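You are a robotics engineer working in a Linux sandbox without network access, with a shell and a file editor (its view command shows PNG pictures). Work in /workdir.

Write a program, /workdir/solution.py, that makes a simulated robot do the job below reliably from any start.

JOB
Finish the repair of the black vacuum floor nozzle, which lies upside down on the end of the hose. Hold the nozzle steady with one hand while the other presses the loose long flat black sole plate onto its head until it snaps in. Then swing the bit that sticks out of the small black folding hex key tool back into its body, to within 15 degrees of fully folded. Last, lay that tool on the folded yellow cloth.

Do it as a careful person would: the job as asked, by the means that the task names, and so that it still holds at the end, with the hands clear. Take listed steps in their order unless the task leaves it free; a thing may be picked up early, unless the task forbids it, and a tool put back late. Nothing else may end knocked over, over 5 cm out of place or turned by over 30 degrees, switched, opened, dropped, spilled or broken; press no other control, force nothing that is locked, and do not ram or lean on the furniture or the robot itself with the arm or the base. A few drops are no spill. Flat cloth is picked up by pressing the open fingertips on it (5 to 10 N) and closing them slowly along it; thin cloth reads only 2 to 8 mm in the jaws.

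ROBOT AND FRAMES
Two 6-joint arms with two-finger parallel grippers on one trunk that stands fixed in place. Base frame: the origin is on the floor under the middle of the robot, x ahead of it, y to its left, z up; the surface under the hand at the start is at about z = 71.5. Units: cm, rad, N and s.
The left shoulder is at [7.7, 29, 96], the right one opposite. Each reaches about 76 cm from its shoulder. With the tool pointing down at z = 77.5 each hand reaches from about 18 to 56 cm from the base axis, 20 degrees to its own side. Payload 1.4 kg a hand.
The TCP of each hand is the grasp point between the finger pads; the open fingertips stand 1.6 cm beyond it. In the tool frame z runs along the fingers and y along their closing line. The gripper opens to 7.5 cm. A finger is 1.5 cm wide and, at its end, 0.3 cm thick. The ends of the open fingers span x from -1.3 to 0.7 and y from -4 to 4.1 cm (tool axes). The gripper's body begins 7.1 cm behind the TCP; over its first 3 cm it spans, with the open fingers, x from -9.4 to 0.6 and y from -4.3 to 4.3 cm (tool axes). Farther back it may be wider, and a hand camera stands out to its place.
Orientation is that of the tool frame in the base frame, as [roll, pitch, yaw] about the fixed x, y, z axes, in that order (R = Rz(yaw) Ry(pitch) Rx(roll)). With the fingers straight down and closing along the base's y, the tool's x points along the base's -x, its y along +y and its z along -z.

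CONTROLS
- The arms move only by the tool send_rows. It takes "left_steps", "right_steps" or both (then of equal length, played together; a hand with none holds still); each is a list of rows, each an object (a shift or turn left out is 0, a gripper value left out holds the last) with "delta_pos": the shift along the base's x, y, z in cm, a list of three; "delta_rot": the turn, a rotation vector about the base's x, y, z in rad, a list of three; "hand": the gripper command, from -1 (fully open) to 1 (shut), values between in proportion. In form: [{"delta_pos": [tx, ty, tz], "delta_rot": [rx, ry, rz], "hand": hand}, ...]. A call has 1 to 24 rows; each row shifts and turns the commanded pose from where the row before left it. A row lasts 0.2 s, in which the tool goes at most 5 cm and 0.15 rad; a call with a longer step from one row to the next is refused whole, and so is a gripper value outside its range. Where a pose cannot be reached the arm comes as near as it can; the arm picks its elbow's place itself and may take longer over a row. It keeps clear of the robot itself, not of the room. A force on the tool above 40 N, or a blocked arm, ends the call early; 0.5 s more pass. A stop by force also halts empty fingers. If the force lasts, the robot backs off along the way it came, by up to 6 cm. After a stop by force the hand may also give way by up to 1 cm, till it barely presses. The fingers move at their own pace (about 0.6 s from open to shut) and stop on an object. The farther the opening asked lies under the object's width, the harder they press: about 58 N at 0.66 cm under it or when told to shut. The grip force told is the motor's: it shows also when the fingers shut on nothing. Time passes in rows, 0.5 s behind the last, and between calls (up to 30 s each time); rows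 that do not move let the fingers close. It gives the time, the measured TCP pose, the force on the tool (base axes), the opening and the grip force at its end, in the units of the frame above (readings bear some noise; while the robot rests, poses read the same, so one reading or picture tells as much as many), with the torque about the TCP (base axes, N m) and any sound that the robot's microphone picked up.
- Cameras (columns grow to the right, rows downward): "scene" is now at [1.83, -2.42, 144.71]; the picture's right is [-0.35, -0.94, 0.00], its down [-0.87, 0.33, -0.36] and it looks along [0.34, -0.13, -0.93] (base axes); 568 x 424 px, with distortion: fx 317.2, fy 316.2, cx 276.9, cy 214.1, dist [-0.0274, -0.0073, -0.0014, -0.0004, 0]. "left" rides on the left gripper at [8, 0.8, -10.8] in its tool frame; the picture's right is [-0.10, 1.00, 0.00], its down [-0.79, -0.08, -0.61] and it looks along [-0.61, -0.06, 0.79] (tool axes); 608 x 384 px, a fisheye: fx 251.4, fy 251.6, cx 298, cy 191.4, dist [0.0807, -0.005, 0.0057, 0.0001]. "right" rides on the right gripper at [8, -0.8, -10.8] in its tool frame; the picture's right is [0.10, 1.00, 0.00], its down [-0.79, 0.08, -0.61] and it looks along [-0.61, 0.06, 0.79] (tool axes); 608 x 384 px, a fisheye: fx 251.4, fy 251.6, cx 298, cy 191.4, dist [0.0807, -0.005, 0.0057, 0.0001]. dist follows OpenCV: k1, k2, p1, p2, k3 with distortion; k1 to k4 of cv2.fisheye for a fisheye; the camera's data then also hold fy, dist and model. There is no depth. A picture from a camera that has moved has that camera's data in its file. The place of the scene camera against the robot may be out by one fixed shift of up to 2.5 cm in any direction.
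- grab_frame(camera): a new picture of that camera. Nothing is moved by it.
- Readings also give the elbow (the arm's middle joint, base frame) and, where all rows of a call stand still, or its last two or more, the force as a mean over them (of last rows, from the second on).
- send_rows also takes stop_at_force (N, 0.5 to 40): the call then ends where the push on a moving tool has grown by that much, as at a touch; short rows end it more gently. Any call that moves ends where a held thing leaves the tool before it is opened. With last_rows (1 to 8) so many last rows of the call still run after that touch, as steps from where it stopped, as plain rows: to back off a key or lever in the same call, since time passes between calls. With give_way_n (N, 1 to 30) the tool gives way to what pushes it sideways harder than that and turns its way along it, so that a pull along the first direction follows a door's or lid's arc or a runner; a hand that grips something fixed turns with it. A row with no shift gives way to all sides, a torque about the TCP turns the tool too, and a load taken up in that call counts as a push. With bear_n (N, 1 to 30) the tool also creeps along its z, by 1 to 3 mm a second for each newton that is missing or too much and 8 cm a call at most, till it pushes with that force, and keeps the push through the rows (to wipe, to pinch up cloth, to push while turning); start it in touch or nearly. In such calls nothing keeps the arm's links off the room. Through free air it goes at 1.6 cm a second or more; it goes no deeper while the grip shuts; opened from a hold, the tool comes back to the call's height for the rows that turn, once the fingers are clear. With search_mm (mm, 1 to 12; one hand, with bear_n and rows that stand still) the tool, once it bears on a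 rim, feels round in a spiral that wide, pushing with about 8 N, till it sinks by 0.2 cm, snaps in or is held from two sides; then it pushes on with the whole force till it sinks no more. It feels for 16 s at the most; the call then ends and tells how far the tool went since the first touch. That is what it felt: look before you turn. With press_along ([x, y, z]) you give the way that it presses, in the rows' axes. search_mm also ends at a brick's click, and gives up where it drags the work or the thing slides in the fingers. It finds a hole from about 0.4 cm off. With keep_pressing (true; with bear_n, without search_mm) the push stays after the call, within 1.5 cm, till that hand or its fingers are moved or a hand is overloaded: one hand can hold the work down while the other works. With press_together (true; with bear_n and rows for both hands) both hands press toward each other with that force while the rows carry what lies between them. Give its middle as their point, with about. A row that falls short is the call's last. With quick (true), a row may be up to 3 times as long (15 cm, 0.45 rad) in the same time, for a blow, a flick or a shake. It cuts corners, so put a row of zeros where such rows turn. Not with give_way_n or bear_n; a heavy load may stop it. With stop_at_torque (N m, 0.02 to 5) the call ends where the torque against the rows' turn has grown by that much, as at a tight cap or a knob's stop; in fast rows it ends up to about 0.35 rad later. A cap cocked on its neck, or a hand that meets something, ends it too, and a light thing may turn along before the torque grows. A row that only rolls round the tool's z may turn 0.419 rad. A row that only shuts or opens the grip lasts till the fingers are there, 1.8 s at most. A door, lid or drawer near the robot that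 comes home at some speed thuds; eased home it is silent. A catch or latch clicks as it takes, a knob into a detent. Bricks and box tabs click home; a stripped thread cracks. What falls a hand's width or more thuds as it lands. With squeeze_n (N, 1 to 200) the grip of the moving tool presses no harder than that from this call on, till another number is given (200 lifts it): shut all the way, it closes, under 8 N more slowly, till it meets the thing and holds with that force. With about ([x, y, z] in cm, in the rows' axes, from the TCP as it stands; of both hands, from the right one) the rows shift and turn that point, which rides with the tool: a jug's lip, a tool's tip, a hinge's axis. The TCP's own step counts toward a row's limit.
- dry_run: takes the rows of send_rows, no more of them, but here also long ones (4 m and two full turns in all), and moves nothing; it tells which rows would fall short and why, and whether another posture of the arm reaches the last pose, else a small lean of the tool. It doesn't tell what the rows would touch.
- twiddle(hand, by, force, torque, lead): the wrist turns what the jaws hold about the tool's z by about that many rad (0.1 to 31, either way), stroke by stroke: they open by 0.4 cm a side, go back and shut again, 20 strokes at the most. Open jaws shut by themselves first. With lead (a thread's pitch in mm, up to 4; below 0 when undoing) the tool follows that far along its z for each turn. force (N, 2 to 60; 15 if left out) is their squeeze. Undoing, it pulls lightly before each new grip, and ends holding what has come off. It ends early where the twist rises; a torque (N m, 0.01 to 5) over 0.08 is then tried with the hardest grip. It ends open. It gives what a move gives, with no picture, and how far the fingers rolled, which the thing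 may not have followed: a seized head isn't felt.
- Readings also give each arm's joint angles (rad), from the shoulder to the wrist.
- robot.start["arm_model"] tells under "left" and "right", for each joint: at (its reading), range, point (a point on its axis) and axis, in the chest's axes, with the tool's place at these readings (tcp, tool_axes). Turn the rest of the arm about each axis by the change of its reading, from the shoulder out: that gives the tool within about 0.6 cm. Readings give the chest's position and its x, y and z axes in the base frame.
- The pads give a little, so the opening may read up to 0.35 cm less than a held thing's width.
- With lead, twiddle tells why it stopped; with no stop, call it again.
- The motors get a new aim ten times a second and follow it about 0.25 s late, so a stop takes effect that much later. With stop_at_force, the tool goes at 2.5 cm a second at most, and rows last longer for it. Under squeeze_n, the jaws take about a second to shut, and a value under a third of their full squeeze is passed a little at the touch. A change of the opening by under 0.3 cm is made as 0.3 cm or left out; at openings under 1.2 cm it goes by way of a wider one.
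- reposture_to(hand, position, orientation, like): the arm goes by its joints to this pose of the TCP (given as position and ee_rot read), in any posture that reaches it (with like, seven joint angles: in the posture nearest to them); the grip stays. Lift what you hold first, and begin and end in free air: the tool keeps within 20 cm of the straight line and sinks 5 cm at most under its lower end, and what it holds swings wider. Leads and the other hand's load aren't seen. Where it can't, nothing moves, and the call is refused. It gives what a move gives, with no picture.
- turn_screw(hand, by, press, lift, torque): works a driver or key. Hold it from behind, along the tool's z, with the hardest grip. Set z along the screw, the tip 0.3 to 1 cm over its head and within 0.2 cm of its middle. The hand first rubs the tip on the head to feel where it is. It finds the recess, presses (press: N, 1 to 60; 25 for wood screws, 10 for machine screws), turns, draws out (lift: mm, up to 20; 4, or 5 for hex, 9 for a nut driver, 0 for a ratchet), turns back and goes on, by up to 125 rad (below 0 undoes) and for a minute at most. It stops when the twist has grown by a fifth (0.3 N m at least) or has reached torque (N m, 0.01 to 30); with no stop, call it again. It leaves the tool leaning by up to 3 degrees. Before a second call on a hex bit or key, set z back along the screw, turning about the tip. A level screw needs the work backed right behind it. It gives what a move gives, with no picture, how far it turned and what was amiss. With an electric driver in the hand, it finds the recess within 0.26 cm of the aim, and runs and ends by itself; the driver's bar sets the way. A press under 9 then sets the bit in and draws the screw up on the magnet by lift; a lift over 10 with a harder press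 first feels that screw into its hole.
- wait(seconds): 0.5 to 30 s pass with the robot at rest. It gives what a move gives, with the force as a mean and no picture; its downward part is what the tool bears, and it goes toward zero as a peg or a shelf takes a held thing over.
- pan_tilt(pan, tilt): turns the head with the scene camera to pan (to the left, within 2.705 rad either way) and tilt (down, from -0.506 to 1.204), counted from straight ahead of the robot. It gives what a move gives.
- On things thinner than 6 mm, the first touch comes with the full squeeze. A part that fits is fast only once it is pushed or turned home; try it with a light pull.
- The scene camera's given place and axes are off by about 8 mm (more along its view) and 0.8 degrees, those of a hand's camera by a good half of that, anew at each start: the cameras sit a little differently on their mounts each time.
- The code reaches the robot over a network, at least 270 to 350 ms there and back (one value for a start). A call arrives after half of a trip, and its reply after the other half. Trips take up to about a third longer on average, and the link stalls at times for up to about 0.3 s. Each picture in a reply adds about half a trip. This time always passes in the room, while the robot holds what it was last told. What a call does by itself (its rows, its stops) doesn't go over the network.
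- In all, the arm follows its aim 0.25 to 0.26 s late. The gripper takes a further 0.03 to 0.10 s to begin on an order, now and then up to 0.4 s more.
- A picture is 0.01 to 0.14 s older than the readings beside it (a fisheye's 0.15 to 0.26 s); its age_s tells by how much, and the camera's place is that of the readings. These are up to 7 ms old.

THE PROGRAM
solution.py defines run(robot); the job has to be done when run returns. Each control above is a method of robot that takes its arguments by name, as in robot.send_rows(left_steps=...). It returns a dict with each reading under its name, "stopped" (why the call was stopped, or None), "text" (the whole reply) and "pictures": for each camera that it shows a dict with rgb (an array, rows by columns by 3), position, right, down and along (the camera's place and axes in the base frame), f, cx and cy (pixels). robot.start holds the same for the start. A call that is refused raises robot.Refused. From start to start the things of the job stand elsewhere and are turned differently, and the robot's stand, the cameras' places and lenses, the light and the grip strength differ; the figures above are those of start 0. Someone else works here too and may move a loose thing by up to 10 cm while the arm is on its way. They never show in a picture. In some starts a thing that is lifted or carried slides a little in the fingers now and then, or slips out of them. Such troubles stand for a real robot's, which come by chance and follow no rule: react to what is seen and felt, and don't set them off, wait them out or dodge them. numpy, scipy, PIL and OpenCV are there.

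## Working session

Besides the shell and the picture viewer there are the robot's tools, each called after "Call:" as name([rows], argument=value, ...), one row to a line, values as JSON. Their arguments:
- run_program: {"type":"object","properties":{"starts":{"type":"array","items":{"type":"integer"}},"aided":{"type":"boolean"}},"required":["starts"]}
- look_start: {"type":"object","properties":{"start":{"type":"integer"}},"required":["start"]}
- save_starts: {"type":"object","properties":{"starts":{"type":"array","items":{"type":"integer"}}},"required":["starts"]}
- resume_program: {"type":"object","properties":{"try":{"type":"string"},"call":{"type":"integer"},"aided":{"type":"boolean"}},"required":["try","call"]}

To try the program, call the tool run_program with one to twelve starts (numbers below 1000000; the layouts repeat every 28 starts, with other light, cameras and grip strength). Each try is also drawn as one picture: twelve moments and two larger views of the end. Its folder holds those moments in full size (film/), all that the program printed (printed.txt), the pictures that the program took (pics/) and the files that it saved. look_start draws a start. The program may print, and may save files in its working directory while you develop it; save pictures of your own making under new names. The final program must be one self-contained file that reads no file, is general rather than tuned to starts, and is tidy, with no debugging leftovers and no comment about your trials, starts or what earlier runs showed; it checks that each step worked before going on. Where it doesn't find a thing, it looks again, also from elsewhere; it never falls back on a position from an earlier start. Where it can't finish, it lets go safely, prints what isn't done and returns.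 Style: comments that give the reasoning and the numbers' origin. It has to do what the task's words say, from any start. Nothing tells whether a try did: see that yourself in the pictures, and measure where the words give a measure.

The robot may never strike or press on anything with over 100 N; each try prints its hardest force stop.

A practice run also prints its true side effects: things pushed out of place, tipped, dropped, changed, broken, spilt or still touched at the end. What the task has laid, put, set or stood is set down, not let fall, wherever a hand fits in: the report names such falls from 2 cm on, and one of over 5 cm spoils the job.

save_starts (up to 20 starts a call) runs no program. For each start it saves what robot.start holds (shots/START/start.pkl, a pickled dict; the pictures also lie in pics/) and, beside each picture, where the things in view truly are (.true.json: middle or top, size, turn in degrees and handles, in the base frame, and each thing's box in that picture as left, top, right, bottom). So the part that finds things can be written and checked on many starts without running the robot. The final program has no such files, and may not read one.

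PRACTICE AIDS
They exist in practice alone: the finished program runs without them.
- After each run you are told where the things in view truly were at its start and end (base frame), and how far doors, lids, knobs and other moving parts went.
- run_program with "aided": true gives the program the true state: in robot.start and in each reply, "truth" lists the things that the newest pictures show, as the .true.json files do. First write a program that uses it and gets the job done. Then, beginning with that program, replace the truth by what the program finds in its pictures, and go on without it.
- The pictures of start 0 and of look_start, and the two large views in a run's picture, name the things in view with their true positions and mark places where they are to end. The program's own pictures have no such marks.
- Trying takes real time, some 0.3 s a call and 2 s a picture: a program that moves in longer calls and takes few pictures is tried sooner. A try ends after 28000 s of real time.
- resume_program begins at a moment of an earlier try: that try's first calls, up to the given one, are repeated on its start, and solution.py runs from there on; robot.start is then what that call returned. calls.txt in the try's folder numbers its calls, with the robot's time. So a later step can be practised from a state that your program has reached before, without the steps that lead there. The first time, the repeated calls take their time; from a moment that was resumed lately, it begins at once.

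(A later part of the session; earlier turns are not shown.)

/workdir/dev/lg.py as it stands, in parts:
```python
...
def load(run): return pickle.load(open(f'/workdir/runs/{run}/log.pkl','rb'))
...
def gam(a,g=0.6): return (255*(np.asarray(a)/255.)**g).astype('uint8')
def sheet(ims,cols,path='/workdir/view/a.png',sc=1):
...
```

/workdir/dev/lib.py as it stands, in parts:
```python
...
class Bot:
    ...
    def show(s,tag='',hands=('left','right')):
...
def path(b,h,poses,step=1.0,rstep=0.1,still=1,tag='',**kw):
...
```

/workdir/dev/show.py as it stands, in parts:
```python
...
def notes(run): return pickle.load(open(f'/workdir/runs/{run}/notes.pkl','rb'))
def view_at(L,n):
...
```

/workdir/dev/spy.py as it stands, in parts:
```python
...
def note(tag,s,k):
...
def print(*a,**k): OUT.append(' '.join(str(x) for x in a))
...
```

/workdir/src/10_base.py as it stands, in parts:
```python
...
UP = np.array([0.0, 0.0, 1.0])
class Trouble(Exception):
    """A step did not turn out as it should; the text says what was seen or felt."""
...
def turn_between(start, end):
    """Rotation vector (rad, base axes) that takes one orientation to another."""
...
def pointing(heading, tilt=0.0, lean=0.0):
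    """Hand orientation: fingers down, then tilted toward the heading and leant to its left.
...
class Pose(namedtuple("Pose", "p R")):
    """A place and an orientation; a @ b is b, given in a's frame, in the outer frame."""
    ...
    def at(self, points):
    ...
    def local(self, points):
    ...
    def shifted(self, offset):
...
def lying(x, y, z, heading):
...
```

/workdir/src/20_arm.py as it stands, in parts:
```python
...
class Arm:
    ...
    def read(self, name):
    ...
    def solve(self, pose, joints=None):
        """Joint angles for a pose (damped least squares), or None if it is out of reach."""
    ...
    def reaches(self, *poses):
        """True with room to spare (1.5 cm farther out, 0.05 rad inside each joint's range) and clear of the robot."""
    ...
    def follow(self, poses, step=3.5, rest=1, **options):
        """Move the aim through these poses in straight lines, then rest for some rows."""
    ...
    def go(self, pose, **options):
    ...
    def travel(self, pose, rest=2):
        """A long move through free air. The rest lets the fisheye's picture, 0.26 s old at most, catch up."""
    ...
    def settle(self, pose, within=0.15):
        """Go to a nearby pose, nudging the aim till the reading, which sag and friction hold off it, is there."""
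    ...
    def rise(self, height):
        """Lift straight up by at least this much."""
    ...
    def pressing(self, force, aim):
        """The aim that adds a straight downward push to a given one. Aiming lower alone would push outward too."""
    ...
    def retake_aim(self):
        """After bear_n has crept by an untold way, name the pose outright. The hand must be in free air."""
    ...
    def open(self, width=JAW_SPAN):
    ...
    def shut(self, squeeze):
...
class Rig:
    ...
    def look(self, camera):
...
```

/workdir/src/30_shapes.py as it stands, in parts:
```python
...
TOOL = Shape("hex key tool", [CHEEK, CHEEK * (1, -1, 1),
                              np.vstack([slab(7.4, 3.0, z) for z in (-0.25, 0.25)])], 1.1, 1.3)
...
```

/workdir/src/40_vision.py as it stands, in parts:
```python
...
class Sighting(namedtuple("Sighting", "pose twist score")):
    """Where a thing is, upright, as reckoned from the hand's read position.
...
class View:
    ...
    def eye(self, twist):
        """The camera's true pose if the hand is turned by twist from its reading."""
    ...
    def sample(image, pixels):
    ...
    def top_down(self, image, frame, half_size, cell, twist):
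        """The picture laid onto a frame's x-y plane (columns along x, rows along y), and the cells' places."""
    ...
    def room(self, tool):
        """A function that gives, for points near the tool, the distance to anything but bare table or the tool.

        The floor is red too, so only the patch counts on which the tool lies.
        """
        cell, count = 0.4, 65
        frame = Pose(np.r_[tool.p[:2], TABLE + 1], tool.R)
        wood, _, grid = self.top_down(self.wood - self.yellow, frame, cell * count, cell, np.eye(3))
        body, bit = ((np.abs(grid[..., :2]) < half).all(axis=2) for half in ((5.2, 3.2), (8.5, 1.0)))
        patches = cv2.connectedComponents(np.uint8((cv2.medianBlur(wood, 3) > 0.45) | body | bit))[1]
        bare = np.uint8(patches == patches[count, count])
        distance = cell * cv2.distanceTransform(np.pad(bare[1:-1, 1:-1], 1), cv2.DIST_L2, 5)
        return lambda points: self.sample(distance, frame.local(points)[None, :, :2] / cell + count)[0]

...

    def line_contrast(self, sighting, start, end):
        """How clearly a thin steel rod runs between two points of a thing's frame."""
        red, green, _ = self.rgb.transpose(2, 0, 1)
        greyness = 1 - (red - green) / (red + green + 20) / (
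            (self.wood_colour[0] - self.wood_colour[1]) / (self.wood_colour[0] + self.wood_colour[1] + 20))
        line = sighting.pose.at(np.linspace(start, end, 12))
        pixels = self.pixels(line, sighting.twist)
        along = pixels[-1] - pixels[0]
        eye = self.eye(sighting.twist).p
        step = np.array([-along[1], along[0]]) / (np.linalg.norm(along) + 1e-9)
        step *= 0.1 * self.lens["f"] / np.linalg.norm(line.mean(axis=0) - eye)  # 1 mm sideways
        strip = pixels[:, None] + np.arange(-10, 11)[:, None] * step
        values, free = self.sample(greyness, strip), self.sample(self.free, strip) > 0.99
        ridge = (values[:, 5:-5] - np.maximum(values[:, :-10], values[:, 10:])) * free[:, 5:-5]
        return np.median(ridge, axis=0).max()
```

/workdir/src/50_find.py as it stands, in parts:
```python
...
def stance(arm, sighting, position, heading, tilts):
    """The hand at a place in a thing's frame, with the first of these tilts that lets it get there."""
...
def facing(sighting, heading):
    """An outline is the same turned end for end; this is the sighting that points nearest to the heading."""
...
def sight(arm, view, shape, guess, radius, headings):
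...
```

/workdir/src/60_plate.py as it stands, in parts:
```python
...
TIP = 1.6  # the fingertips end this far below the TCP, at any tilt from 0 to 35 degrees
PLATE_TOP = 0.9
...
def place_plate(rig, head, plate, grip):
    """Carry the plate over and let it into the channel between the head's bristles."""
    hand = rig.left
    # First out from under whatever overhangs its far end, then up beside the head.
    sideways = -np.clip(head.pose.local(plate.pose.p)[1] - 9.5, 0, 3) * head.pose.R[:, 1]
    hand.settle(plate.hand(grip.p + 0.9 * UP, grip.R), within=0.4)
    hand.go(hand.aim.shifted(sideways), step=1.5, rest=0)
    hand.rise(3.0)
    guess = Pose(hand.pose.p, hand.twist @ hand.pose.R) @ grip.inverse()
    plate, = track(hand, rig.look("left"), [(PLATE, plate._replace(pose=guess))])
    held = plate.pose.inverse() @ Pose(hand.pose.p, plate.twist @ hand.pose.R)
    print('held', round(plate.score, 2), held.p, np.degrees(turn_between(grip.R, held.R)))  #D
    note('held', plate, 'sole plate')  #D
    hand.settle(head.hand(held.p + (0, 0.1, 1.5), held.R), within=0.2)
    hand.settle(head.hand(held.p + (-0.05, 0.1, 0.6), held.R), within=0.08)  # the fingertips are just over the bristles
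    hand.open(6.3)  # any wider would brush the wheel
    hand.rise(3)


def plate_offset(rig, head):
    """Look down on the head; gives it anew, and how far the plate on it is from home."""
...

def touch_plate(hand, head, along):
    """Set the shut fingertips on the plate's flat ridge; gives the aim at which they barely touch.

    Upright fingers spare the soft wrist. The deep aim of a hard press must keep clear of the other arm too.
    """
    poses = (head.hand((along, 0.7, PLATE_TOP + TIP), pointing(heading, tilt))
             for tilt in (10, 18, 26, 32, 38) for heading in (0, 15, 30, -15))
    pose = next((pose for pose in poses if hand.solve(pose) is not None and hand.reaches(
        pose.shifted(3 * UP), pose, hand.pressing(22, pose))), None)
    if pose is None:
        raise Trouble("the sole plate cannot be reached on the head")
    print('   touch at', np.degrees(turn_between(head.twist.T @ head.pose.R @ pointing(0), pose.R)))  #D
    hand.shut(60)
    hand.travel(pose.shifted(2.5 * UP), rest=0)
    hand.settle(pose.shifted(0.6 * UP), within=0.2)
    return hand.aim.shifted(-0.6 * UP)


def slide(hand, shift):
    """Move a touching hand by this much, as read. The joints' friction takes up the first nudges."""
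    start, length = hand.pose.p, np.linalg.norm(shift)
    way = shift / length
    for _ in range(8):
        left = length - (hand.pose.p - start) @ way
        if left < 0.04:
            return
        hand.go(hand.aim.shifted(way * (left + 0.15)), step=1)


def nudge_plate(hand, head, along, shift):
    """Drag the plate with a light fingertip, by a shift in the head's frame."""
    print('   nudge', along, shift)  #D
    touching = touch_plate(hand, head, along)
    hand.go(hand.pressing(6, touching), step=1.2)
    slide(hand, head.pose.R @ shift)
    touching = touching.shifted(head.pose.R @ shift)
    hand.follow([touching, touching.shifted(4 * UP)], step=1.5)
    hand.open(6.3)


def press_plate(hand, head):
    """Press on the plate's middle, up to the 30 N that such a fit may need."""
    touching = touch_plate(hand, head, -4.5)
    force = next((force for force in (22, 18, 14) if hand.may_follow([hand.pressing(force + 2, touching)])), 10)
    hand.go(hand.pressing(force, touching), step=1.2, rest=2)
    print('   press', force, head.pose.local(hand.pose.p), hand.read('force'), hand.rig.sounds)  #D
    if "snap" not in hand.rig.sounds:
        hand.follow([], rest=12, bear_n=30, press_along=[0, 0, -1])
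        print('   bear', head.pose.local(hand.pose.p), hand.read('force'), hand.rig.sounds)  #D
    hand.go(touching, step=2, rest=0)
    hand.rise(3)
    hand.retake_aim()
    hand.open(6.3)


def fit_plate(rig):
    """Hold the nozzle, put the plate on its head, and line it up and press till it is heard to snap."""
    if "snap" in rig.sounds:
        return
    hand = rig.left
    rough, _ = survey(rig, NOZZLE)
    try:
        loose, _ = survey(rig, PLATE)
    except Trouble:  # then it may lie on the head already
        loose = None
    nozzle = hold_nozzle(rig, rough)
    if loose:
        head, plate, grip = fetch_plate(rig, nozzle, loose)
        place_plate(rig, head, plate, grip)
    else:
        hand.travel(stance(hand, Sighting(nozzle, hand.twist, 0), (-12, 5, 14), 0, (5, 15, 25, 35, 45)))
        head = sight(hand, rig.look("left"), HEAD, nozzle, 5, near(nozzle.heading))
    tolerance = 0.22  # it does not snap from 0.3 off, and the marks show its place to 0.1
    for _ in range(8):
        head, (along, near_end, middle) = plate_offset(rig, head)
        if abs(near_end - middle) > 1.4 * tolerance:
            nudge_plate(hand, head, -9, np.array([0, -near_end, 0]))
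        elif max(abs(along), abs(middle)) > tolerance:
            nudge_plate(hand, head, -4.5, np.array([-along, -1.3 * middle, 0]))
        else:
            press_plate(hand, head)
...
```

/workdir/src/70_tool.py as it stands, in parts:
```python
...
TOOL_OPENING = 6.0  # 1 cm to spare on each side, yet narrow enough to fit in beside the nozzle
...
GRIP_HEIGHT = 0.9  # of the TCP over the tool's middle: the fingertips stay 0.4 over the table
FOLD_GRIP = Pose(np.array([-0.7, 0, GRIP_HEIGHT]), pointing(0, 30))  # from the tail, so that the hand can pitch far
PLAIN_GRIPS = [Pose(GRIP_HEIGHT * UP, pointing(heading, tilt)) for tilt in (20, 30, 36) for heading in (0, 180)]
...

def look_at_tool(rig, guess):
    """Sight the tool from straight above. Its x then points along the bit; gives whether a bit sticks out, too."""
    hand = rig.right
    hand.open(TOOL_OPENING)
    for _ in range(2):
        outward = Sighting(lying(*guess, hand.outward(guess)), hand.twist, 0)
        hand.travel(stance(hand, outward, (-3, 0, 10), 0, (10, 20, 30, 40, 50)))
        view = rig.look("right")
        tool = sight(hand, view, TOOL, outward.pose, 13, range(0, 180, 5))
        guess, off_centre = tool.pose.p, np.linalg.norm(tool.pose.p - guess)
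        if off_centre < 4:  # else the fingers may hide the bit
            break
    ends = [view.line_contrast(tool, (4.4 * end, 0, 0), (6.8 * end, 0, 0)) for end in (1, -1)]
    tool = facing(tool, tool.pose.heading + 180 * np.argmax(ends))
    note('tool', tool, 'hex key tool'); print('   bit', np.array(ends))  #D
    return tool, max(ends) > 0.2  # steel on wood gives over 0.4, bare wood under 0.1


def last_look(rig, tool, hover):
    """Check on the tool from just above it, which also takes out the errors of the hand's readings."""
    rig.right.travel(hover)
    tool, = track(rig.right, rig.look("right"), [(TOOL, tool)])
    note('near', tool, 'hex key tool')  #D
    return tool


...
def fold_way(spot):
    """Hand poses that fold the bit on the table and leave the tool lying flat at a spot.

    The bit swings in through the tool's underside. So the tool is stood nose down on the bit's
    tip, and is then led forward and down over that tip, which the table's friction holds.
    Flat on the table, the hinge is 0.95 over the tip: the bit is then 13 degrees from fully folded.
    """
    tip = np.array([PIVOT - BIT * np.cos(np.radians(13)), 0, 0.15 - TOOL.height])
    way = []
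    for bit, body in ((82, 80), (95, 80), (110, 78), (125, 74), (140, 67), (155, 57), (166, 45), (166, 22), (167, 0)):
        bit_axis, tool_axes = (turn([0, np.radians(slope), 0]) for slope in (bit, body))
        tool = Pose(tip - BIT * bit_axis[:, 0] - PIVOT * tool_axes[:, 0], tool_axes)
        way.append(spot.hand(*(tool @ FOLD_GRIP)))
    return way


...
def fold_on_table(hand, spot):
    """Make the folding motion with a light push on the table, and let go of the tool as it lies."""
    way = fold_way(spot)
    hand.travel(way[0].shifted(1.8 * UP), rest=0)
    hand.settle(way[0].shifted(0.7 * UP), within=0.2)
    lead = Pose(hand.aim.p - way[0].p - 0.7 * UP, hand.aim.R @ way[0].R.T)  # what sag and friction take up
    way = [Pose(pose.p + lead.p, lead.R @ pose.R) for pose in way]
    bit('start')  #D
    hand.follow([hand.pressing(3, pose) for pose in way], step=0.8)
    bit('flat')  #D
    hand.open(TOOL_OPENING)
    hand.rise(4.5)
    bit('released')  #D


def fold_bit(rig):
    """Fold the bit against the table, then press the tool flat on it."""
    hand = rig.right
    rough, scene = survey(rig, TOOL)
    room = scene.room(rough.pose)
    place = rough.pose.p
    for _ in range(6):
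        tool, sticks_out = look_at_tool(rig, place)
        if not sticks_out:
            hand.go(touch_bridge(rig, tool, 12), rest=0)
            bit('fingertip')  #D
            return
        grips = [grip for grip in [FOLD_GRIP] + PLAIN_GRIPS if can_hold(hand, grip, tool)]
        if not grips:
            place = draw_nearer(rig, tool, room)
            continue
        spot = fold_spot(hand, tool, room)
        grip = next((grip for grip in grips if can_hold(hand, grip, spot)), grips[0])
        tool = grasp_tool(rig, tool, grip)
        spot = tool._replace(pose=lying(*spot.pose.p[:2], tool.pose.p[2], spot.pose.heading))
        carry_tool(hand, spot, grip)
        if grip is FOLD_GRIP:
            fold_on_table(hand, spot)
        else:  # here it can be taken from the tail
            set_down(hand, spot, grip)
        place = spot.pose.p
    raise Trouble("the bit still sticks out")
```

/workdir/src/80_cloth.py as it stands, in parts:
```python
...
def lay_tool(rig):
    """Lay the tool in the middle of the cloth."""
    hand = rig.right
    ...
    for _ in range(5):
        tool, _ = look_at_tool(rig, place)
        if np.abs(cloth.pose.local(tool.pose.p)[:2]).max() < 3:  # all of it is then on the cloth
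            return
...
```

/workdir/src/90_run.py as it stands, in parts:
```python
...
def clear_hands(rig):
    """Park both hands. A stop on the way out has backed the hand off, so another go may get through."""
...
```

```bash
cd /workdir && cat runs/031_start21/out.txt; python3 - <<'E'
import sys; sys.path.insert(0,'dev')
from lg import *
L=load('030_start21')
for i in (76,): print(L[i][0],L[i][1])
import cv2
ims=[(i,gam(L[i][3]['pictures']['left']['rgb'],0.5)) for i in (23,55,76,126)]
ims=[(t,cv2.resize(im[0:300,170:430],None,fx=2,fy=2,interpolation=cv2.INTER_CUBIC)) for t,im in ims]
sheet(ims,4,sc=0.8)
E
```

```text
['stopped', 'text', 't', 'left_position', 'left_ee_rot', 'left_force', 'left_mean force', 'left_ft_torque', 'left_width', 'left_grasp_force', 'left_joint angles', 'left_elbow', 'right_position', 'right_ee_rot', 'right_force', 'right_mean force', 'right_ft_torque', 'right_width', 'right_grasp_force', 'right_joint angles', 'right_elbow', "left joints allow a turn about the tool's z of", 'chest position', 'chest axes', 'head pan, tilt', 'truth', 'pictures', 'arm_model']
lean 0 tilt 10  x  x  x  x  x  x
lean 0 tilt 18  x 32 32 28 16 16
lean 0 tilt 26 32 32 32 32 12  0
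lean -10 tilt 10  x  x  x  x  x  x
lean -10 tilt 18  x  x  x 32 32 32
lean -10 tilt 26  x  x 32 32 32 32
lean -20 tilt 10  x  x  x  x  x 32
lean -20 tilt 18  x  x  x  x 32 32
lean -20 tilt 26  x  x  x 32 32 32
lean 10 tilt 10  0  0  x  x  x  x
lean 10 tilt 18  0  0  0  0  0  x
lean 10 tilt 26 32 24  0  0  0  0
[52.01 -1.47 77.11] [41.77  5.43 65.07] [14.56 21.86  0.43]
every row is in reach
plate_offset<fit_plate grab_frame
```

View /workdir/view/a.png

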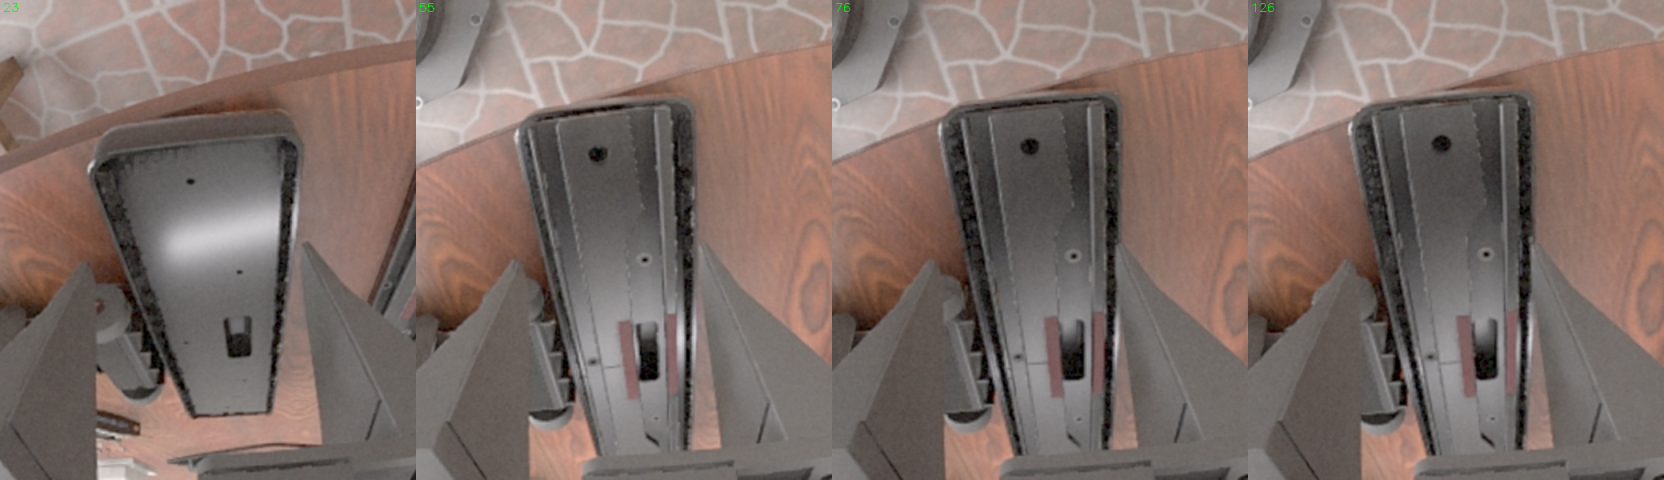

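```bash
cd /workdir && python3 - <<'E'
def sub(path,a,b,n=1):
    s=open(path).read(); assert s.count(a)>=1,(path,a); open(path,'w').write(s.replace(a,b,n))
def between(path,a,b,new):
    s=open(path).read(); i=s.index(a); j=s.index(b,i) if b else len(s); open(path,'w').write(s[:i]+new+s[j:])
P='src/60_plate.py'
sub(P,'(0, 0.1, 1.5)','(0, 0.15, 1.5)'); sub(P,'(-0.05, 0.1, 0.6)','(-0.1, 0.15, 0.6)')
between(P,'def touch_plate','def slide','''def touch_plate(hand, head, along, force):
    """Set the shut fingertips on the plate's flat ridge; gives the aim at which they barely touch.

    Upright fingers spare the soft wrist. The deep aim that gives the force must keep clear of the other arm too.
    """
    poses = (head.hand((along, 0, PLATE_TOP + TIP), pointing(heading, tilt, lean))
             for tilt in (10, 18, 26, 32, 38) for heading, lean in ((0, 0), (15, 0), (20, -10)))
    pose = next((pose for pose in poses if hand.solve(pose) is not None and hand.reaches(
        pose.shifted(3 * UP), pose, hand.pressing(force, pose))), None)
    if pose is None:
        raise Trouble("the sole plate cannot be reached on the head")
    print('   touch at', np.degrees(turn_between(head.twist.T @ head.pose.R @ pointing(0), pose.R)))  #D
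    hand.shut(60)
    hand.travel(pose.shifted(2.5 * UP), rest=0)
    hand.settle(pose.shifted(0.6 * UP), within=0.2)
    return hand.aim.shifted(-0.6 * UP)


''')
sub(P,'touching = touch_plate(hand, head, along)','touching = touch_plate(hand, head, along, 8)')
between(P,'def press_plate','def fit_plate','''def press_plate(hand, head):
    """Press on the plate's very middle, as it only tips if pressed beside it; up to the 30 N that such a fit may need."""
    touching = touch_plate(hand, head, -0.5, 30)
    hand.go(hand.pressing(20, touching), step=1.2, rest=2)  # a deeper aim would count as a blocked arm
    print('   press', head.pose.local(hand.pose.p), hand.read('force'), hand.rig.sounds)  #D
    if "snap" not in hand.rig.sounds:
        way = hand.pressing(30, touching).p - hand.aim.p
        way /= np.linalg.norm(way)
        hand.follow([], rest=14, bear_n=min(30, -32 * way[2]), press_along=way.tolist())
        print('   bear', way, head.pose.local(hand.pose.p), hand.read('force'), hand.rig.sounds)  #D
    hand.go(touching, step=2, rest=0)
    hand.rise(3)
    hand.retake_aim()
    hand.open(6.3)


''')
between(P,'    tolerance = 0.22',None,'''    for _ in range(4):
        for _ in range(3):
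            head, (along, near_end, middle) = plate_offset(rig, head)
            if abs(near_end - middle) > 0.35:
                nudge_plate(hand, head, -9, np.array([0, -near_end, 0]))
            elif abs(along) > 0.2 or abs(middle) > 0.3:  # beyond that it rides on the bristles or misses the catches
                nudge_plate(hand, head, -0.5, np.array([-along, -1.3 * middle, 0]))
            else:
                break
        press_plate(hand, head)
        if "snap" in rig.sounds:
            plate_offset(rig, head)  #D
            rig.right.open()
            return
    raise Trouble("the sole plate does not snap in")

''')
V='src/40_vision.py'
between(V,'    def line_contrast',None,'''    def rod_contrast(self, sighting, start, end):
        """How clearly a thin steel rod shows between two points of a thing's frame, and whether one could show there.

        Steel is grey, and wood and cloth both have more red than blue.
        """
        red, _, blue = self.rgb.transpose(2, 0, 1)
        warmth = (red - blue) / (red + blue + 20) / (
            (self.wood_colour[0] - self.wood_colour[2]) / (self.wood_colour[0] + self.wood_colour[2] + 20))
        line = sighting.pose.at(np.linspace(start, end, 12))
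        pixels = self.pixels(line, sighting.twist)
        along = pixels[-1] - pixels[0]
        step = np.array([-along[1], along[0]]) / (np.linalg.norm(along) + 1e-9)
        step *= 0.1 * self.lens["f"] / np.linalg.norm(line.mean(axis=0) - self.eye(sighting.twist).p)  # 1 mm sideways
        strip = pixels[:, None] + np.arange(-12, 13)[:, None] * step
        values = self.sample(warmth, strip) * self.sample(self.free, strip)
        ridge = np.minimum(values[:, :-10], values[:, 10:]) - values[:, 5:-5]
        return np.median(ridge, axis=0).max(), np.percentile(values, 15) > 0.5

''')
sub(V,'''        wood, _, grid = self.top_down(self.wood - self.yellow, frame, cell * count, cell, np.eye(3))
        body, bit = ((np.abs(grid[..., :2]) < half).all(axis=2) for half in ((5.2, 3.2), (8.5, 1.0)))
        patches = cv2.connectedComponents(np.uint8((cv2.medianBlur(wood, 3) > 0.45) | body | bit))[1]
        bare = np.uint8(patches == patches[count, count])
''','''        maps, _, grid = self.top_down(np.dstack([self.ground, self.yellow]), frame, cell * count, cell, np.eye(3))
        body, bit = ((np.abs(grid[..., :2]) < half).all(axis=2) for half in ((5.2, 3.2), (8.5, 1.0)))
        patches = cv2.connectedComponents(np.uint8((cv2.medianBlur(maps[..., 0], 3) > 0.45) | body | bit))[1]
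        bare = np.uint8((patches == patches[count, count]) & (maps[..., 1] < 0.5))
''')
T='src/70_tool.py'
between(T,'def look_at_tool','def last_look','''def look_at_tool(rig, guess):
    """Sight the tool from above. Its x then points along the bit; gives whether a bit sticks out, too.

    Where the fingers or a dark thing could hide the bit, it looks again from another side.
    """
    hand = rig.right
    hand.open(TOOL_OPENING)
    for swing in (0, 0, -40, 40):
        outward = Sighting(lying(*guess, hand.outward(guess) + swing), hand.twist, 0)
        hand.travel(stance(hand, outward, (-2, 0, 10), 0, (20, 30, 40, 50)))
        view = rig.look("right")
        tool = sight(hand, view, TOOL, outward.pose, 13, range(0, 180, 5))
        guess = tool.pose.p
        contrasts, visible = zip(*(view.rod_contrast(tool, (4.5 * end, 0, 0), (6.8 * end, 0, 0)) for end in (1, -1)))
        sticks_out = max(contrasts) > 0.2  # steel on wood gives over 0.4, bare wood under 0.1
        note('tool', tool, 'hex key tool'); print('   bit', np.array(contrasts), visible)  #D
        if sticks_out or all(visible):
            break
    return facing(tool, tool.pose.heading + 180 * np.argmax(contrasts)), sticks_out


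''')
sub(T,'pointing(0, 30))  # from the tail','pointing(0, 32))  # from the tail')
sub(T,'((82, 80), (95, 80), (110, 78), (125, 74), (140, 67),','((85, 85), (98, 85), (112, 83), (126, 78), (140, 69),')
sub(T,'''    hand.follow([hand.pressing(3, pose) for pose in way], step=0.8)
''','''    pushes = (6, 6, 5, 4, 3, 3, 3, 3, 3)  # firmer at first, to make sure of the tip's hold
    hand.follow([hand.pressing(push, pose) for push, pose in zip(pushes, way)], step=0.8)
''')
C='src/80_cloth.py'
sub(C,'''        tool, _ = look_at_tool(rig, place)
''','''        tool, sticks_out = look_at_tool(rig, place)
        if sticks_out:
            clear_hands(rig)
            fold_bit(rig)
            raise Trouble("the bit had to be folded again")
''')
E
cat > /tmp/a.py <<'E'
exec(open('/workdir/dev/show.py').read().split("if __name__")[0])
for run in sys.argv[1:]:
    L=load(run)
    for n,tag,k,pose,tw,sc in notes(run):
        if tag not in('tool','near'): continue
        i,v=view_at(L,n); s=Sighting(Pose(*pose),tw,1)
        r=[v.rod_contrast(s,(4.5*e,0,0),(6.8*e,0,0)) for e in (1,-1)]
        print(run,i,tag,[(round(float(a),2),bool(b)) for a,b in r])
E
python3 /tmp/a.py 030_start0 030_start21; dev/mk2.sh dev/spy.py
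```

```text
030_start0 153 tool [(0.49, True), (-0.01, True)]
030_start0 156 near [(0.44, True), (-0.02, True)]
030_start0 167 tool [(0.0, False), (0.0, False)]
030_start0 170 near [(0.47, True), (0.03, True)]
030_start0 186 tool [(0.41, True), (0.01, True)]
030_start0 189 near [(0.49, True), (0.03, True)]
030_start0 210 tool [(0.32, True), (-0.0, True)]
030_start21 141 tool [(0.5, True), (-0.0, True)]
030_start21 149 near [(0.39, True), (0.0, True)]
030_start21 165 tool [(0.57, True), (0.0, True)]
030_start21 173 near [(0.48, True), (-0.02, True)]
030_start21 191 tool [(0.52, True), (-0.01, True)]
030_start21 202 near [(0.57, True), (0.06, True)]
030_start21 228 tool [(-0.0, True), (-0.01, True)]
030_start21 231 near [(-0.0, True), (-0.01, True)]
030_start21 253 tool [(-0.0, True), (-0.0, True)]
030_start21 256 near [(-0.0, True), (0.01, True)]
030_start21 276 tool [(0.02, True), (0.02, True)]
030_start21 279 near [(-0.01, True), (0.02, True)]
030_start21 298 tool [(-0.0, True), (0.0, True)]
```

Call:
run_program(starts=[2,0,9,23,5,14], aided=true)

```text
start 2: the program ran to its end; ended at 373 s after 247 calls; force stops 0; side effects: none; picture: runs/032_start2/film.png
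truly, at the start (base frame, cm): vacuum floor nozzle middle [48.8, -1.5, 73.5], turned 105.0 degrees; nozzle head middle [57.2, 2.9, 72.8], turned to 0.0 degrees (shut -14.0, open 14.0); folding hex key tool middle [61.7, -16.6, 72.6], turned -175.0 degrees; folded cleaning cloth middle [43.1, -27.6, 72.5], turned -135.0 degrees; vacuum hose handle middle [34.3, -13.0, 73.4], turned 105.0 degrees; steel parts dish middle [47.7, -44.2, 72.3], turned -131.0 degrees; far nozzle wheel middle [54.9, -4.0, 74.4], turned to 0.0 degrees (shut 0.0, open 360.0); near nozzle wheel middle [49.9, 3.4, 74.4], turned to 0.0 degrees (shut 0.0, open 360.0)
truly, at the end (base frame, cm): vacuum floor nozzle middle [48.9, -1.5, 73.5], turned 106.0 degrees; nozzle head middle [57.3, 3.0, 72.8], turned to -0.1 degrees (shut -14.0, open 14.0); fold-out cross-head bit middle [40.7, -27.4, 74.3], turned to 12.9 degrees (shut 0.0, open 180.0); folding hex key tool middle [42.1, -27.6, 74.6], turned 90.0 degrees; folded cleaning cloth middle [43.1, -27.6, 72.5], turned -135.0 degrees; two millimetre hex key middle [40.0, -28.5, 74.7], turned to 0.2 degrees (shut 0.0, open 180.0); three millimetre hex key middle [40.0, -26.7, 74.7], turned to 0.2 degrees (shut 0.0, open 180.0); five millimetre hex key middle [44.2, -27.9, 74.7], turned to 0.2 degrees (shut 0.0, open 180.0); six millimetre hex key middle [44.2, -27.0, 74.7], turned to 0.2 degrees (shut 0.0, open 180.0); steel parts dish middle [47.7, -44.2, 72.3], turned -131.0 degrees; vacuum hose handle middle [34.5, -13.0, 73.4], turned 105.0 degrees; plastic chip middle [33.0, -4.8, 71.6], turned -165.0 degrees
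truly, parts that move: nozzle head turns from -14 (shut) to 14 (open) degrees: 0 at the start, -0.1 to 0 on the way, -0.1 at the end; far nozzle wheel turns from 0 (shut) to 360 (open) degrees: 0 at the start, 0 to 0 on the way, -0 at the end; near nozzle wheel turns from 0 (shut) to 360 (open) degrees: 0 at the start, 0 to 0 on the way, -0 at the end; hand vacuum switch turns from -11 (shut) to 11 (open) degrees: -11 at the start, -11 to -11 on the way, -11 at the end; fold-out cross-head bit turns from 0 (shut) to 180 (open) degrees: 178 at the start, 12.8 to 179.8 on the way, 12.9 at the end; six millimetre hex key turns from 0 (shut) to 180 (open) degrees: 0 at the start, 0 to 0.2 on the way, 0.2 at the end; five millimetre hex key turns from 0 (shut) to 180 (open) degrees: 0 at the start, 0 to 0.2 on the way, 0.2 at the end; four millimetre hex key turns from 0 (shut) to 180 (open) degrees: 0 at the start, 0 to 0.2 on the way, 0.2 at the end
snapping the sole plate in: stopped in row 14 (left hand): the arm was blocked; the commanded pose is now the measured one
Done: the sole plate is snapped in, and the folded tool lies on the cloth.

start 0: the program ran to its end; ended at 268 s after 172 calls; force stops 0; side effects: none; picture: runs/032_start0/film.png
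truly, at the start (base frame, cm): vacuum floor nozzle middle [35.5, -1.5, 73.5], turned 150.0 degrees; nozzle head middle [38.4, 7.6, 72.8], turned to 0.0 degrees (shut -14.0, open 14.0); fold-out cross-head bit middle [53.7, -2.4, 72.5], turned to 178.0 degrees (shut 0.0, open 180.0); folding hex key tool middle [55.8, -7.2, 72.6], turned 26.0 degrees; folded cleaning cloth middle [50.0, -24.0, 72.5], turned -90.0 degrees; vacuum hose handle middle [33.4, -19.9, 73.4], turned 150.0 degrees; near nozzle wheel middle [32.9, 2.7, 74.4], turned to 0.0 degrees (shut 0.0, open 360.0); nozzle sole plate middle [39.0, 20.1, 72.0], turned -90.0 degrees; far nozzle wheel middle [41.7, 1.0, 74.4], turned to 0.0 degrees (shut 0.0, open 360.0); hand vacuum switch middle [58.9, 25.0, 86.4], turned to -11.0 degrees (shut -11.0, open 11.0); hand vacuum dust cup middle [50.4, 25.8, 76.8], turned -95.0 degrees; dust cup release button middle [58.8, 22.4, 82.6], slid to -0.0 (shut 0.0, open 0.3); fan speed knob middle [53.0, 39.4, 97.5], turned to 0.0 degrees (shut 0.0, open 100.0); clear-handled screwdriver middle [46.8, 31.1, 72.0], turned -99.0 degrees; steel parts dish middle [65.0, -32.5, 72.3], turned -86.0 degrees; fan front grille middle [54.5, 45.2, 87.0], turned -91.0 degrees
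truly, at the end (base frame, cm): vacuum floor nozzle middle [34.4, -1.0, 73.5], turned 152.0 degrees; nozzle head middle [37.0, 8.2, 72.9], turned to 0.5 degrees (shut -14.0, open 14.0); fold-out cross-head bit middle [48.4, -24.7, 74.3], turned to 12.7 degrees (shut 0.0, open 180.0); folding hex key tool middle [49.8, -24.6, 74.6], turned 100.0 degrees; folded cleaning cloth middle [50.0, -24.0, 72.5], turned -90.0 degrees; fan speed knob middle [53.0, 39.4, 97.5], turned to 0.0 degrees (shut 0.0, open 100.0); fan front grille middle [54.5, 45.2, 87.0], turned -91.0 degrees; black dusting brush attachment middle [43.2, 49.9, 73.4], turned -86.0 degrees; clear-handled screwdriver middle [46.8, 31.1, 72.0], turned -99.0 degrees; black-handled paint brush middle [46.0, 43.7, 72.1], turned -89.0 degrees; vacuum hose handle middle [32.9, -19.4, 73.5], turned 152.0 degrees; fan rotor middle [58.6, 45.2, 87.0], turned to -0.0 degrees (shut 0.0, open 360.0); hand vacuum dust cup middle [50.4, 25.8, 76.8], turned -95.0 degrees; yellow desk fan middle [60.2, 45.2, 86.2], turned -91.0 degrees; plastic chip middle [26.7, -15.1, 71.6], turned -120.0 degrees; hand vacuum switch middle [58.9, 25.0, 86.4], turned to -11.0 degrees (shut -11.0, open 11.0)
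truly, parts that move: nozzle head turns from -14 (shut) to 14 (open) degrees: 0 at the start, 0 to 0.5 on the way, 0.5 at the end; fold-out cross-head bit turns from 0 (shut) to 180 (open) degrees: 178 at the start, 12.6 to 180 on the way, 12.7 at the end; near nozzle wheel turns from 0 (shut) to 360 (open) degrees: 0 at the start, 0 to 0 on the way, -0 at the end; far nozzle wheel turns from 0 (shut) to 360 (open) degrees: 0 at the start, -11.7 to 0 on the way, -11.7 at the end; hand vacuum switch turns from -11 (shut) to 11 (open) degrees: -11 at the start, -11 to -11 on the way, -11 at the end; dust cup release button slides from 0 (shut) to 3 (open) mm: -0 at the start, -0 to -0 on the way, -0 at the end; fan speed knob turns from 0 (shut) to 100 (open) degrees: 0 at the start, 0 to 0 on the way, 0 at the end; fan rotor turns from 0 (shut) to 360 (open) degrees: -0 at the start, -0 to -0 on the way, -0 at the end
Done: the sole plate is snapped in, and the folded tool lies on the cloth.

start 9: the program ran to its end; ended at 712 s after 465 calls; force stops 0; side effects: none; picture: runs/032_start9/film.png
truly, at the start (base frame, cm): vacuum floor nozzle middle [45.2, 2.1, 73.5], turned 105.0 degrees; nozzle head middle [53.7, 6.5, 72.8], turned to 0.0 degrees (shut -14.0, open 14.0); folding hex key tool middle [62.5, -10.3, 72.6], turned -11.0 degrees; folded cleaning cloth middle [39.6, -24.0, 72.5], turned -135.0 degrees; vacuum hose handle middle [30.8, -9.4, 73.4], turned 105.0 degrees; near nozzle wheel middle [46.4, 6.9, 74.4], turned to 0.0 degrees (shut 0.0, open 360.0); plastic chip middle [15.2, -22.7, 71.6], turned -165.0 degrees; far nozzle wheel middle [51.4, -0.5, 74.4], turned to 0.0 degrees (shut 0.0, open 360.0); steel parts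 dish middle [44.2, -40.7, 72.3], turned -131.0 degrees; nozzle sole plate middle [63.0, 14.9, 72.0], turned -135.0 degrees
truly, at the end (base frame, cm): vacuum floor nozzle middle [43.4, 6.0, 73.5], turned 111.0 degrees; nozzle head middle [51.3, 11.3, 72.8], turned to -0.1 degrees (shut -14.0, open 14.0); fold-out cross-head bit middle [34.7, -25.2, 76.2], turned to 115.6 degrees (shut 0.0, open 180.0); folding hex key tool middle [38.6, -23.7, 74.6], turned -72.0 degrees; folded cleaning cloth middle [39.5, -23.6, 72.5], turned -135.0 degrees; three millimetre hex key middle [36.9, -25.3, 74.5], turned to -0.0 degrees (shut 0.0, open 180.0); steel parts dish middle [44.2, -40.7, 72.3], turned -131.0 degrees; two millimetre hex key middle [36.4, -23.5, 74.5], turned to -0.0 degrees (shut 0.0, open 180.0); six millimetre hex key middle [40.8, -23.6, 74.6], turned to 1.7 degrees (shut 0.0, open 180.0); five millimetre hex key middle [40.5, -22.8, 74.6], turned to 2.3 degrees (shut 0.0, open 180.0); four millimetre hex key middle [40.3, -22.1, 74.6], turned to 2.2 degrees (shut 0.0, open 180.0); plastic chip middle [15.2, -22.7, 71.6], turned -165.0 degrees; near nozzle wheel middle [44.0, 10.9, 74.4], turned to -0.0 degrees (shut 0.0, open 360.0); vacuum hose handle middle [30.2, -7.0, 73.4], turned 111.0 degrees; nozzle sole plate middle [51.4, 11.3, 74.5], turned -129.0 degrees
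truly, parts that move: nozzle head turns from -14 (shut) to 14 (open) degrees: 0 at the start, -0.1 to 0.3 on the way, -0.1 at the end; near nozzle wheel turns from 0 (shut) to 360 (open) degrees: 0 at the start, 0 to 0 on the way, -0 at the end; far nozzle wheel turns from 0 (shut) to 360 (open) degrees: 0 at the start, 0 to 0 on the way, -0 at the end; fold-out cross-head bit turns from 0 (shut) to 180 (open) degrees: 178 at the start, 115.4 to 180 on the way, 115.6 at the end; three millimetre hex key turns from 0 (shut) to 180 (open) degrees: 0 at the start, 0 to 1.6 on the way, -0 at the end; five millimetre hex key turns from 0 (shut) to 180 (open) degrees: 0 at the start, 0 to 2.6 on the way, 2.3 at the end; six millimetre hex key turns from 0 (shut) to 180 (open) degrees: 0 at the start, 0 to 2.2 on the way, 1.7 at the end; dust cup release button slides from 0 (shut) to 3 (open) mm: -0 at the start, -0 to -0 on the way, -0 at the end
folding the bit: the right hand is held 1.1 cm off its goal
folding the bit: stopped in row 4 (right hand): the held thing left the tool; the commanded pose is now the measured one
folding the bit: the right hand does not see the hex key tool near [ 22. -16.  72.]
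laying the tool on the cloth: the bit had to be folded again
laying the tool on the cloth: the bit had to be folded again
Done: the sole plate is snapped in, and the folded tool lies on the cloth.

start 23: the program ran to its end; ended at 262 s after 158 calls; force stops 0; side effects: none; picture: runs/032_start23/film.png
truly, at the start (base frame, cm): vacuum floor nozzle middle [45.2, -5.0, 73.5], turned 105.0 degrees; nozzle head middle [53.7, -0.6, 72.8], turned to 0.0 degrees (shut -14.0, open 14.0); folding hex key tool middle [59.2, -18.7, 72.6], turned -56.0 degrees; folded cleaning cloth middle [39.6, -31.1, 72.5], turned -135.0 degrees; near nozzle wheel middle [46.4, -0.2, 74.4], turned to 0.0 degrees (shut 0.0, open 360.0); vacuum hose handle middle [30.8, -16.5, 73.4], turned 105.0 degrees; far nozzle wheel middle [51.4, -7.5, 74.4], turned to 0.0 degrees (shut 0.0, open 360.0); plastic chip middle [15.2, -29.7, 71.6], turned -165.0 degrees; steel parts dish middle [44.2, -47.7, 72.3], turned -131.0 degrees; nozzle sole plate middle [63.0, 7.8, 72.0], turned -135.0 degrees
truly, at the end (base frame, cm): vacuum floor nozzle middle [45.3, -5.2, 73.5], turned 105.0 degrees; nozzle head middle [53.7, -0.7, 72.8], turned to -0.0 degrees (shut -14.0, open 14.0); fold-out cross-head bit middle [40.8, -31.8, 74.3], turned to 12.4 degrees (shut 0.0, open 180.0); folding hex key tool middle [39.4, -31.6, 74.6], turned -90.0 degrees; folded cleaning cloth middle [39.6, -31.1, 72.5], turned -135.0 degrees; six millimetre hex key middle [37.3, -32.2, 74.7], turned to 0.1 degrees (shut 0.0, open 180.0); five millimetre hex key middle [37.3, -31.3, 74.7], turned to 0.1 degrees (shut 0.0, open 180.0); four millimetre hex key middle [37.3, -30.6, 74.7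], turned to 0.1 degrees (shut 0.0, open 180.0); steel parts dish middle [44.2, -47.7, 72.3], turned -131.0 degrees; vacuum hose handle middle [30.8, -16.6, 73.4], turned 105.0 degrees; plastic chip middle [29.4, -8.3, 71.6], turned -165.0 degrees
truly, parts that move: nozzle head turns from -14 (shut) to 14 (open) degrees: 0 at the start, -0.1 to 0 on the way, -0 at the end; near nozzle wheel turns from 0 (shut) to 360 (open) degrees: 0 at the start, 0 to 0 on the way, 0 at the end; far nozzle wheel turns from 0 (shut) to 360 (open) degrees: 0 at the start, 0 to 0 on the way, 0 at the end; fold-out cross-head bit turns from 0 (shut) to 180 (open) degrees: 178 at the start, 12.3 to 180 on the way, 12.4 at the end; four millimetre hex key turns from 0 (shut) to 180 (open) degrees: 0 at the start, 0 to 0.1 on the way, 0.1 at the end; five millimetre hex key turns from 0 (shut) to 180 (open) degrees: 0 at the start, 0 to 0.1 on the way, 0.1 at the end; six millimetre hex key turns from 0 (shut) to 180 (open) degrees: 0 at the start, 0 to 0.1 on the way, 0.1 at the end; three millimetre hex key turns from 0 (shut) to 180 (open) degrees: 0 at the start, 0 to 0.1 on the way, 0.1 at the end
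Done: the sole plate is snapped in, and the folded tool lies on the cloth.

start 5: the program ran to its end; ended at 324 s after 209 calls; force stops 0; side effects: none; picture: runs/032_start5/film.png
truly, at the start (base frame, cm): vacuum floor nozzle middle [45.2, 2.1, 73.5], turned 105.0 degrees; nozzle head middle [53.7, 6.5, 72.8], turned to 0.0 degrees (shut -14.0, open 14.0); fold-out cross-head bit middle [58.7, -17.9, 72.5], turned to 178.0 degrees (shut 0.0, open 180.0); folding hex key tool middle [56.2, -13.2, 72.6], turned -150.0 degrees; folded cleaning cloth middle [39.6, -24.0, 72.5], turned -135.0 degrees; steel parts dish middle [44.2, -40.7, 72.3], turned -131.0 degrees; vacuum hose handle middle [30.8, -9.4, 73.4], turned 105.0 degrees; grit crumb middle [55.8, -28.4, 71.8], turned 16.0 degrees; plastic chip middle [15.2, -22.7, 71.6], turned -165.0 degrees; grit crumb middle [56.5, -31.7, 71.8], turned -154.0 degrees; grit crumb middle [57.5, -30.7, 71.8], turned 5.0 degrees; six millimetre hex key middle [54.7, -11.7, 72.7], turned to 0.0 degrees (shut 0.0, open 180.0); grit crumb middle [59.2, -28.7, 71.8], turned -118.0 degrees; five millimetre hex key middle [55.4, -11.3, 72.7], turned to 0.0 degrees (shut 0.0, open 180.0); four millimetre hex key middle [56.0, -11.0, 72.7], turned to 0.0 degrees (shut 0.0, open 180.0); far nozzle wheel middle [51.4, -0.5, 74.4], turned to 0.0 degrees (shut 0.0, open 360.0)
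truly, at the end (base frame, cm): vacuum floor nozzle middle [45.3, 2.1, 73.5], turned 105.0 degrees; nozzle head middle [53.7, 6.6, 72.8], turned to -0.0 degrees (shut -14.0, open 14.0); fold-out cross-head bit middle [38.0, -24.2, 74.3], turned to 11.9 degrees (shut 0.0, open 180.0); folding hex key tool middle [39.4, -24.2, 74.6], turned 99.0 degrees; folded cleaning cloth middle [39.6, -24.0, 72.5], turned -135.0 degrees; two millimetre hex key middle [37.5, -25.4, 74.7], turned to 0.1 degrees (shut 0.0, open 180.0); steel parts dish middle [44.2, -40.7, 72.3], turned -131.0 degrees; three millimetre hex key middle [37.2, -23.5, 74.7], turned to 0.1 degrees (shut 0.0, open 180.0); five millimetre hex key middle [41.5, -24.1, 74.7], turned to 0.1 degrees (shut 0.0, open 180.0); six millimetre hex key middle [41.4, -23.2, 74.7], turned to 0.1 degrees (shut 0.0, open 180.0); plastic chip middle [15.2, -22.7, 71.6], turned -165.0 degrees; vacuum hose handle middle [30.9, -9.4, 73.4], turned 105.0 degrees
truly, parts that move: nozzle head turns from -14 (shut) to 14 (open) degrees: 0 at the start, 0 to 0.1 on the way, -0 at the end; fold-out cross-head bit turns from 0 (shut) to 180 (open) degrees: 178 at the start, 11.8 to 180 on the way, 11.9 at the end; six millimetre hex key turns from 0 (shut) to 180 (open) degrees: 0 at the start, 0 to 0.1 on the way, 0.1 at the end; five millimetre hex key turns from 0 (shut) to 180 (open) degrees: 0 at the start, 0 to 0.1 on the way, 0.1 at the end; four millimetre hex key turns from 0 (shut) to 180 (open) degrees: 0 at the start, 0 to 0.1 on the way, 0.1 at the end; far nozzle wheel turns from 0 (shut) to 360 (open) degrees: 0 at the start, 0 to 0 on the way, 0 at the end; near nozzle wheel turns from 0 (shut) to 360 (open) degrees: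 0 at the start, 0 to 0 on the way, 0 at the end; hand vacuum switch turns from -11 (shut) to 11 (open) degrees: -11 at the start, -11 to -11 on the way, -11 at the end
Done: the sole plate is snapped in, and the folded tool lies on the cloth.

start 14: the program ran to its end; ended at 301 s after 190 calls; force stops 0; side effects: none; picture: runs/032_start14/film.png
truly, at the start (base frame, cm): vacuum floor nozzle middle [45.2, 2.1, 73.5], turned 105.0 degrees; nozzle head middle [53.7, 6.5, 72.8], turned to 0.0 degrees (shut -14.0, open 14.0); folding hex key tool middle [59.4, -14.7, 72.6], turned -130.0 degrees; folded cleaning cloth middle [39.6, -24.0, 72.5], turned -135.0 degrees; steel parts dish middle [44.2, -40.7, 72.3], turned -131.0 degrees; vacuum hose handle middle [30.8, -9.4, 73.4], turned 105.0 degrees; six millimetre hex key middle [57.4, -13.8, 72.7], turned to 0.0 degrees (shut 0.0, open 180.0); plastic chip middle [15.2, -22.7, 71.6], turned -165.0 degrees; five millimetre hex key middle [58.0, -13.1, 72.7], turned to 0.0 degrees (shut 0.0, open 180.0); far nozzle wheel middle [51.4, -0.5, 74.4], turned to 0.0 degrees (shut 0.0, open 360.0); near nozzle wheel middle [46.4, 6.9, 74.4], turned to 0.0 degrees (shut 0.0, open 360.0); black hand vacuum plug middle [71.1, -28.6, 73.4], turned 110.0 degrees
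truly, at the end (base frame, cm): vacuum floor nozzle middle [45.2, 2.6, 73.5], turned 105.0 degrees; nozzle head middle [53.7, 6.9, 72.8], turned to 0.1 degrees (shut -14.0, open 14.0); folding hex key tool middle [38.0, -24.5, 74.6], turned -81.0 degrees; folded cleaning cloth middle [39.6, -23.7, 72.5], turned -135.0 degrees; six millimetre hex key middle [36.0, -25.4, 74.7], turned to 0.1 degrees (shut 0.0, open 180.0); five millimetre hex key middle [35.9, -24.5, 74.7], turned to 0.1 degrees (shut 0.0, open 180.0); steel parts dish middle [44.2, -40.7, 72.3], turned -131.0 degrees; four millimetre hex key middle [35.8, -23.9, 74.7], turned to 0.1 degrees (shut 0.0, open 180.0); vacuum hose handle middle [30.8, -9.1, 73.5], turned 106.0 degrees; near nozzle wheel middle [46.4, 7.4, 74.4], turned to 0.0 degrees (shut 0.0, open 360.0)
truly, parts that move: nozzle head turns from -14 (shut) to 14 (open) degrees: 0 at the start, -0.1 to 0.1 on the way, 0.1 at the end; six millimetre hex key turns from 0 (shut) to 180 (open) degrees: 0 at the start, 0 to 0.1 on the way, 0.1 at the end; five millimetre hex key turns from 0 (shut) to 180 (open) degrees: 0 at the start, 0 to 0.1 on the way, 0.1 at the end; far nozzle wheel turns from 0 (shut) to 360 (open) degrees: 0 at the start, 0 to 0 on the way, 0 at the end; near nozzle wheel turns from 0 (shut) to 360 (open) degrees: 0 at the start, 0 to 0 on the way, 0 at the end; hand vacuum switch turns from -11 (shut) to 11 (open) degrees: -11 at the start, -11 to -11 on the way, -11 at the end; fold-out cross-head bit turns from 0 (shut) to 180 (open) degrees: 178 at the start, 12.4 to 178.5 on the way, 12.5 at the end; four millimetre hex key turns from 0 (shut) to 180 (open) degrees: 0 at the start, 0 to 0.1 on the way, 0.1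 at the end
Done: the sole plate is snapped in, and the folded tool lies on the cloth.
```

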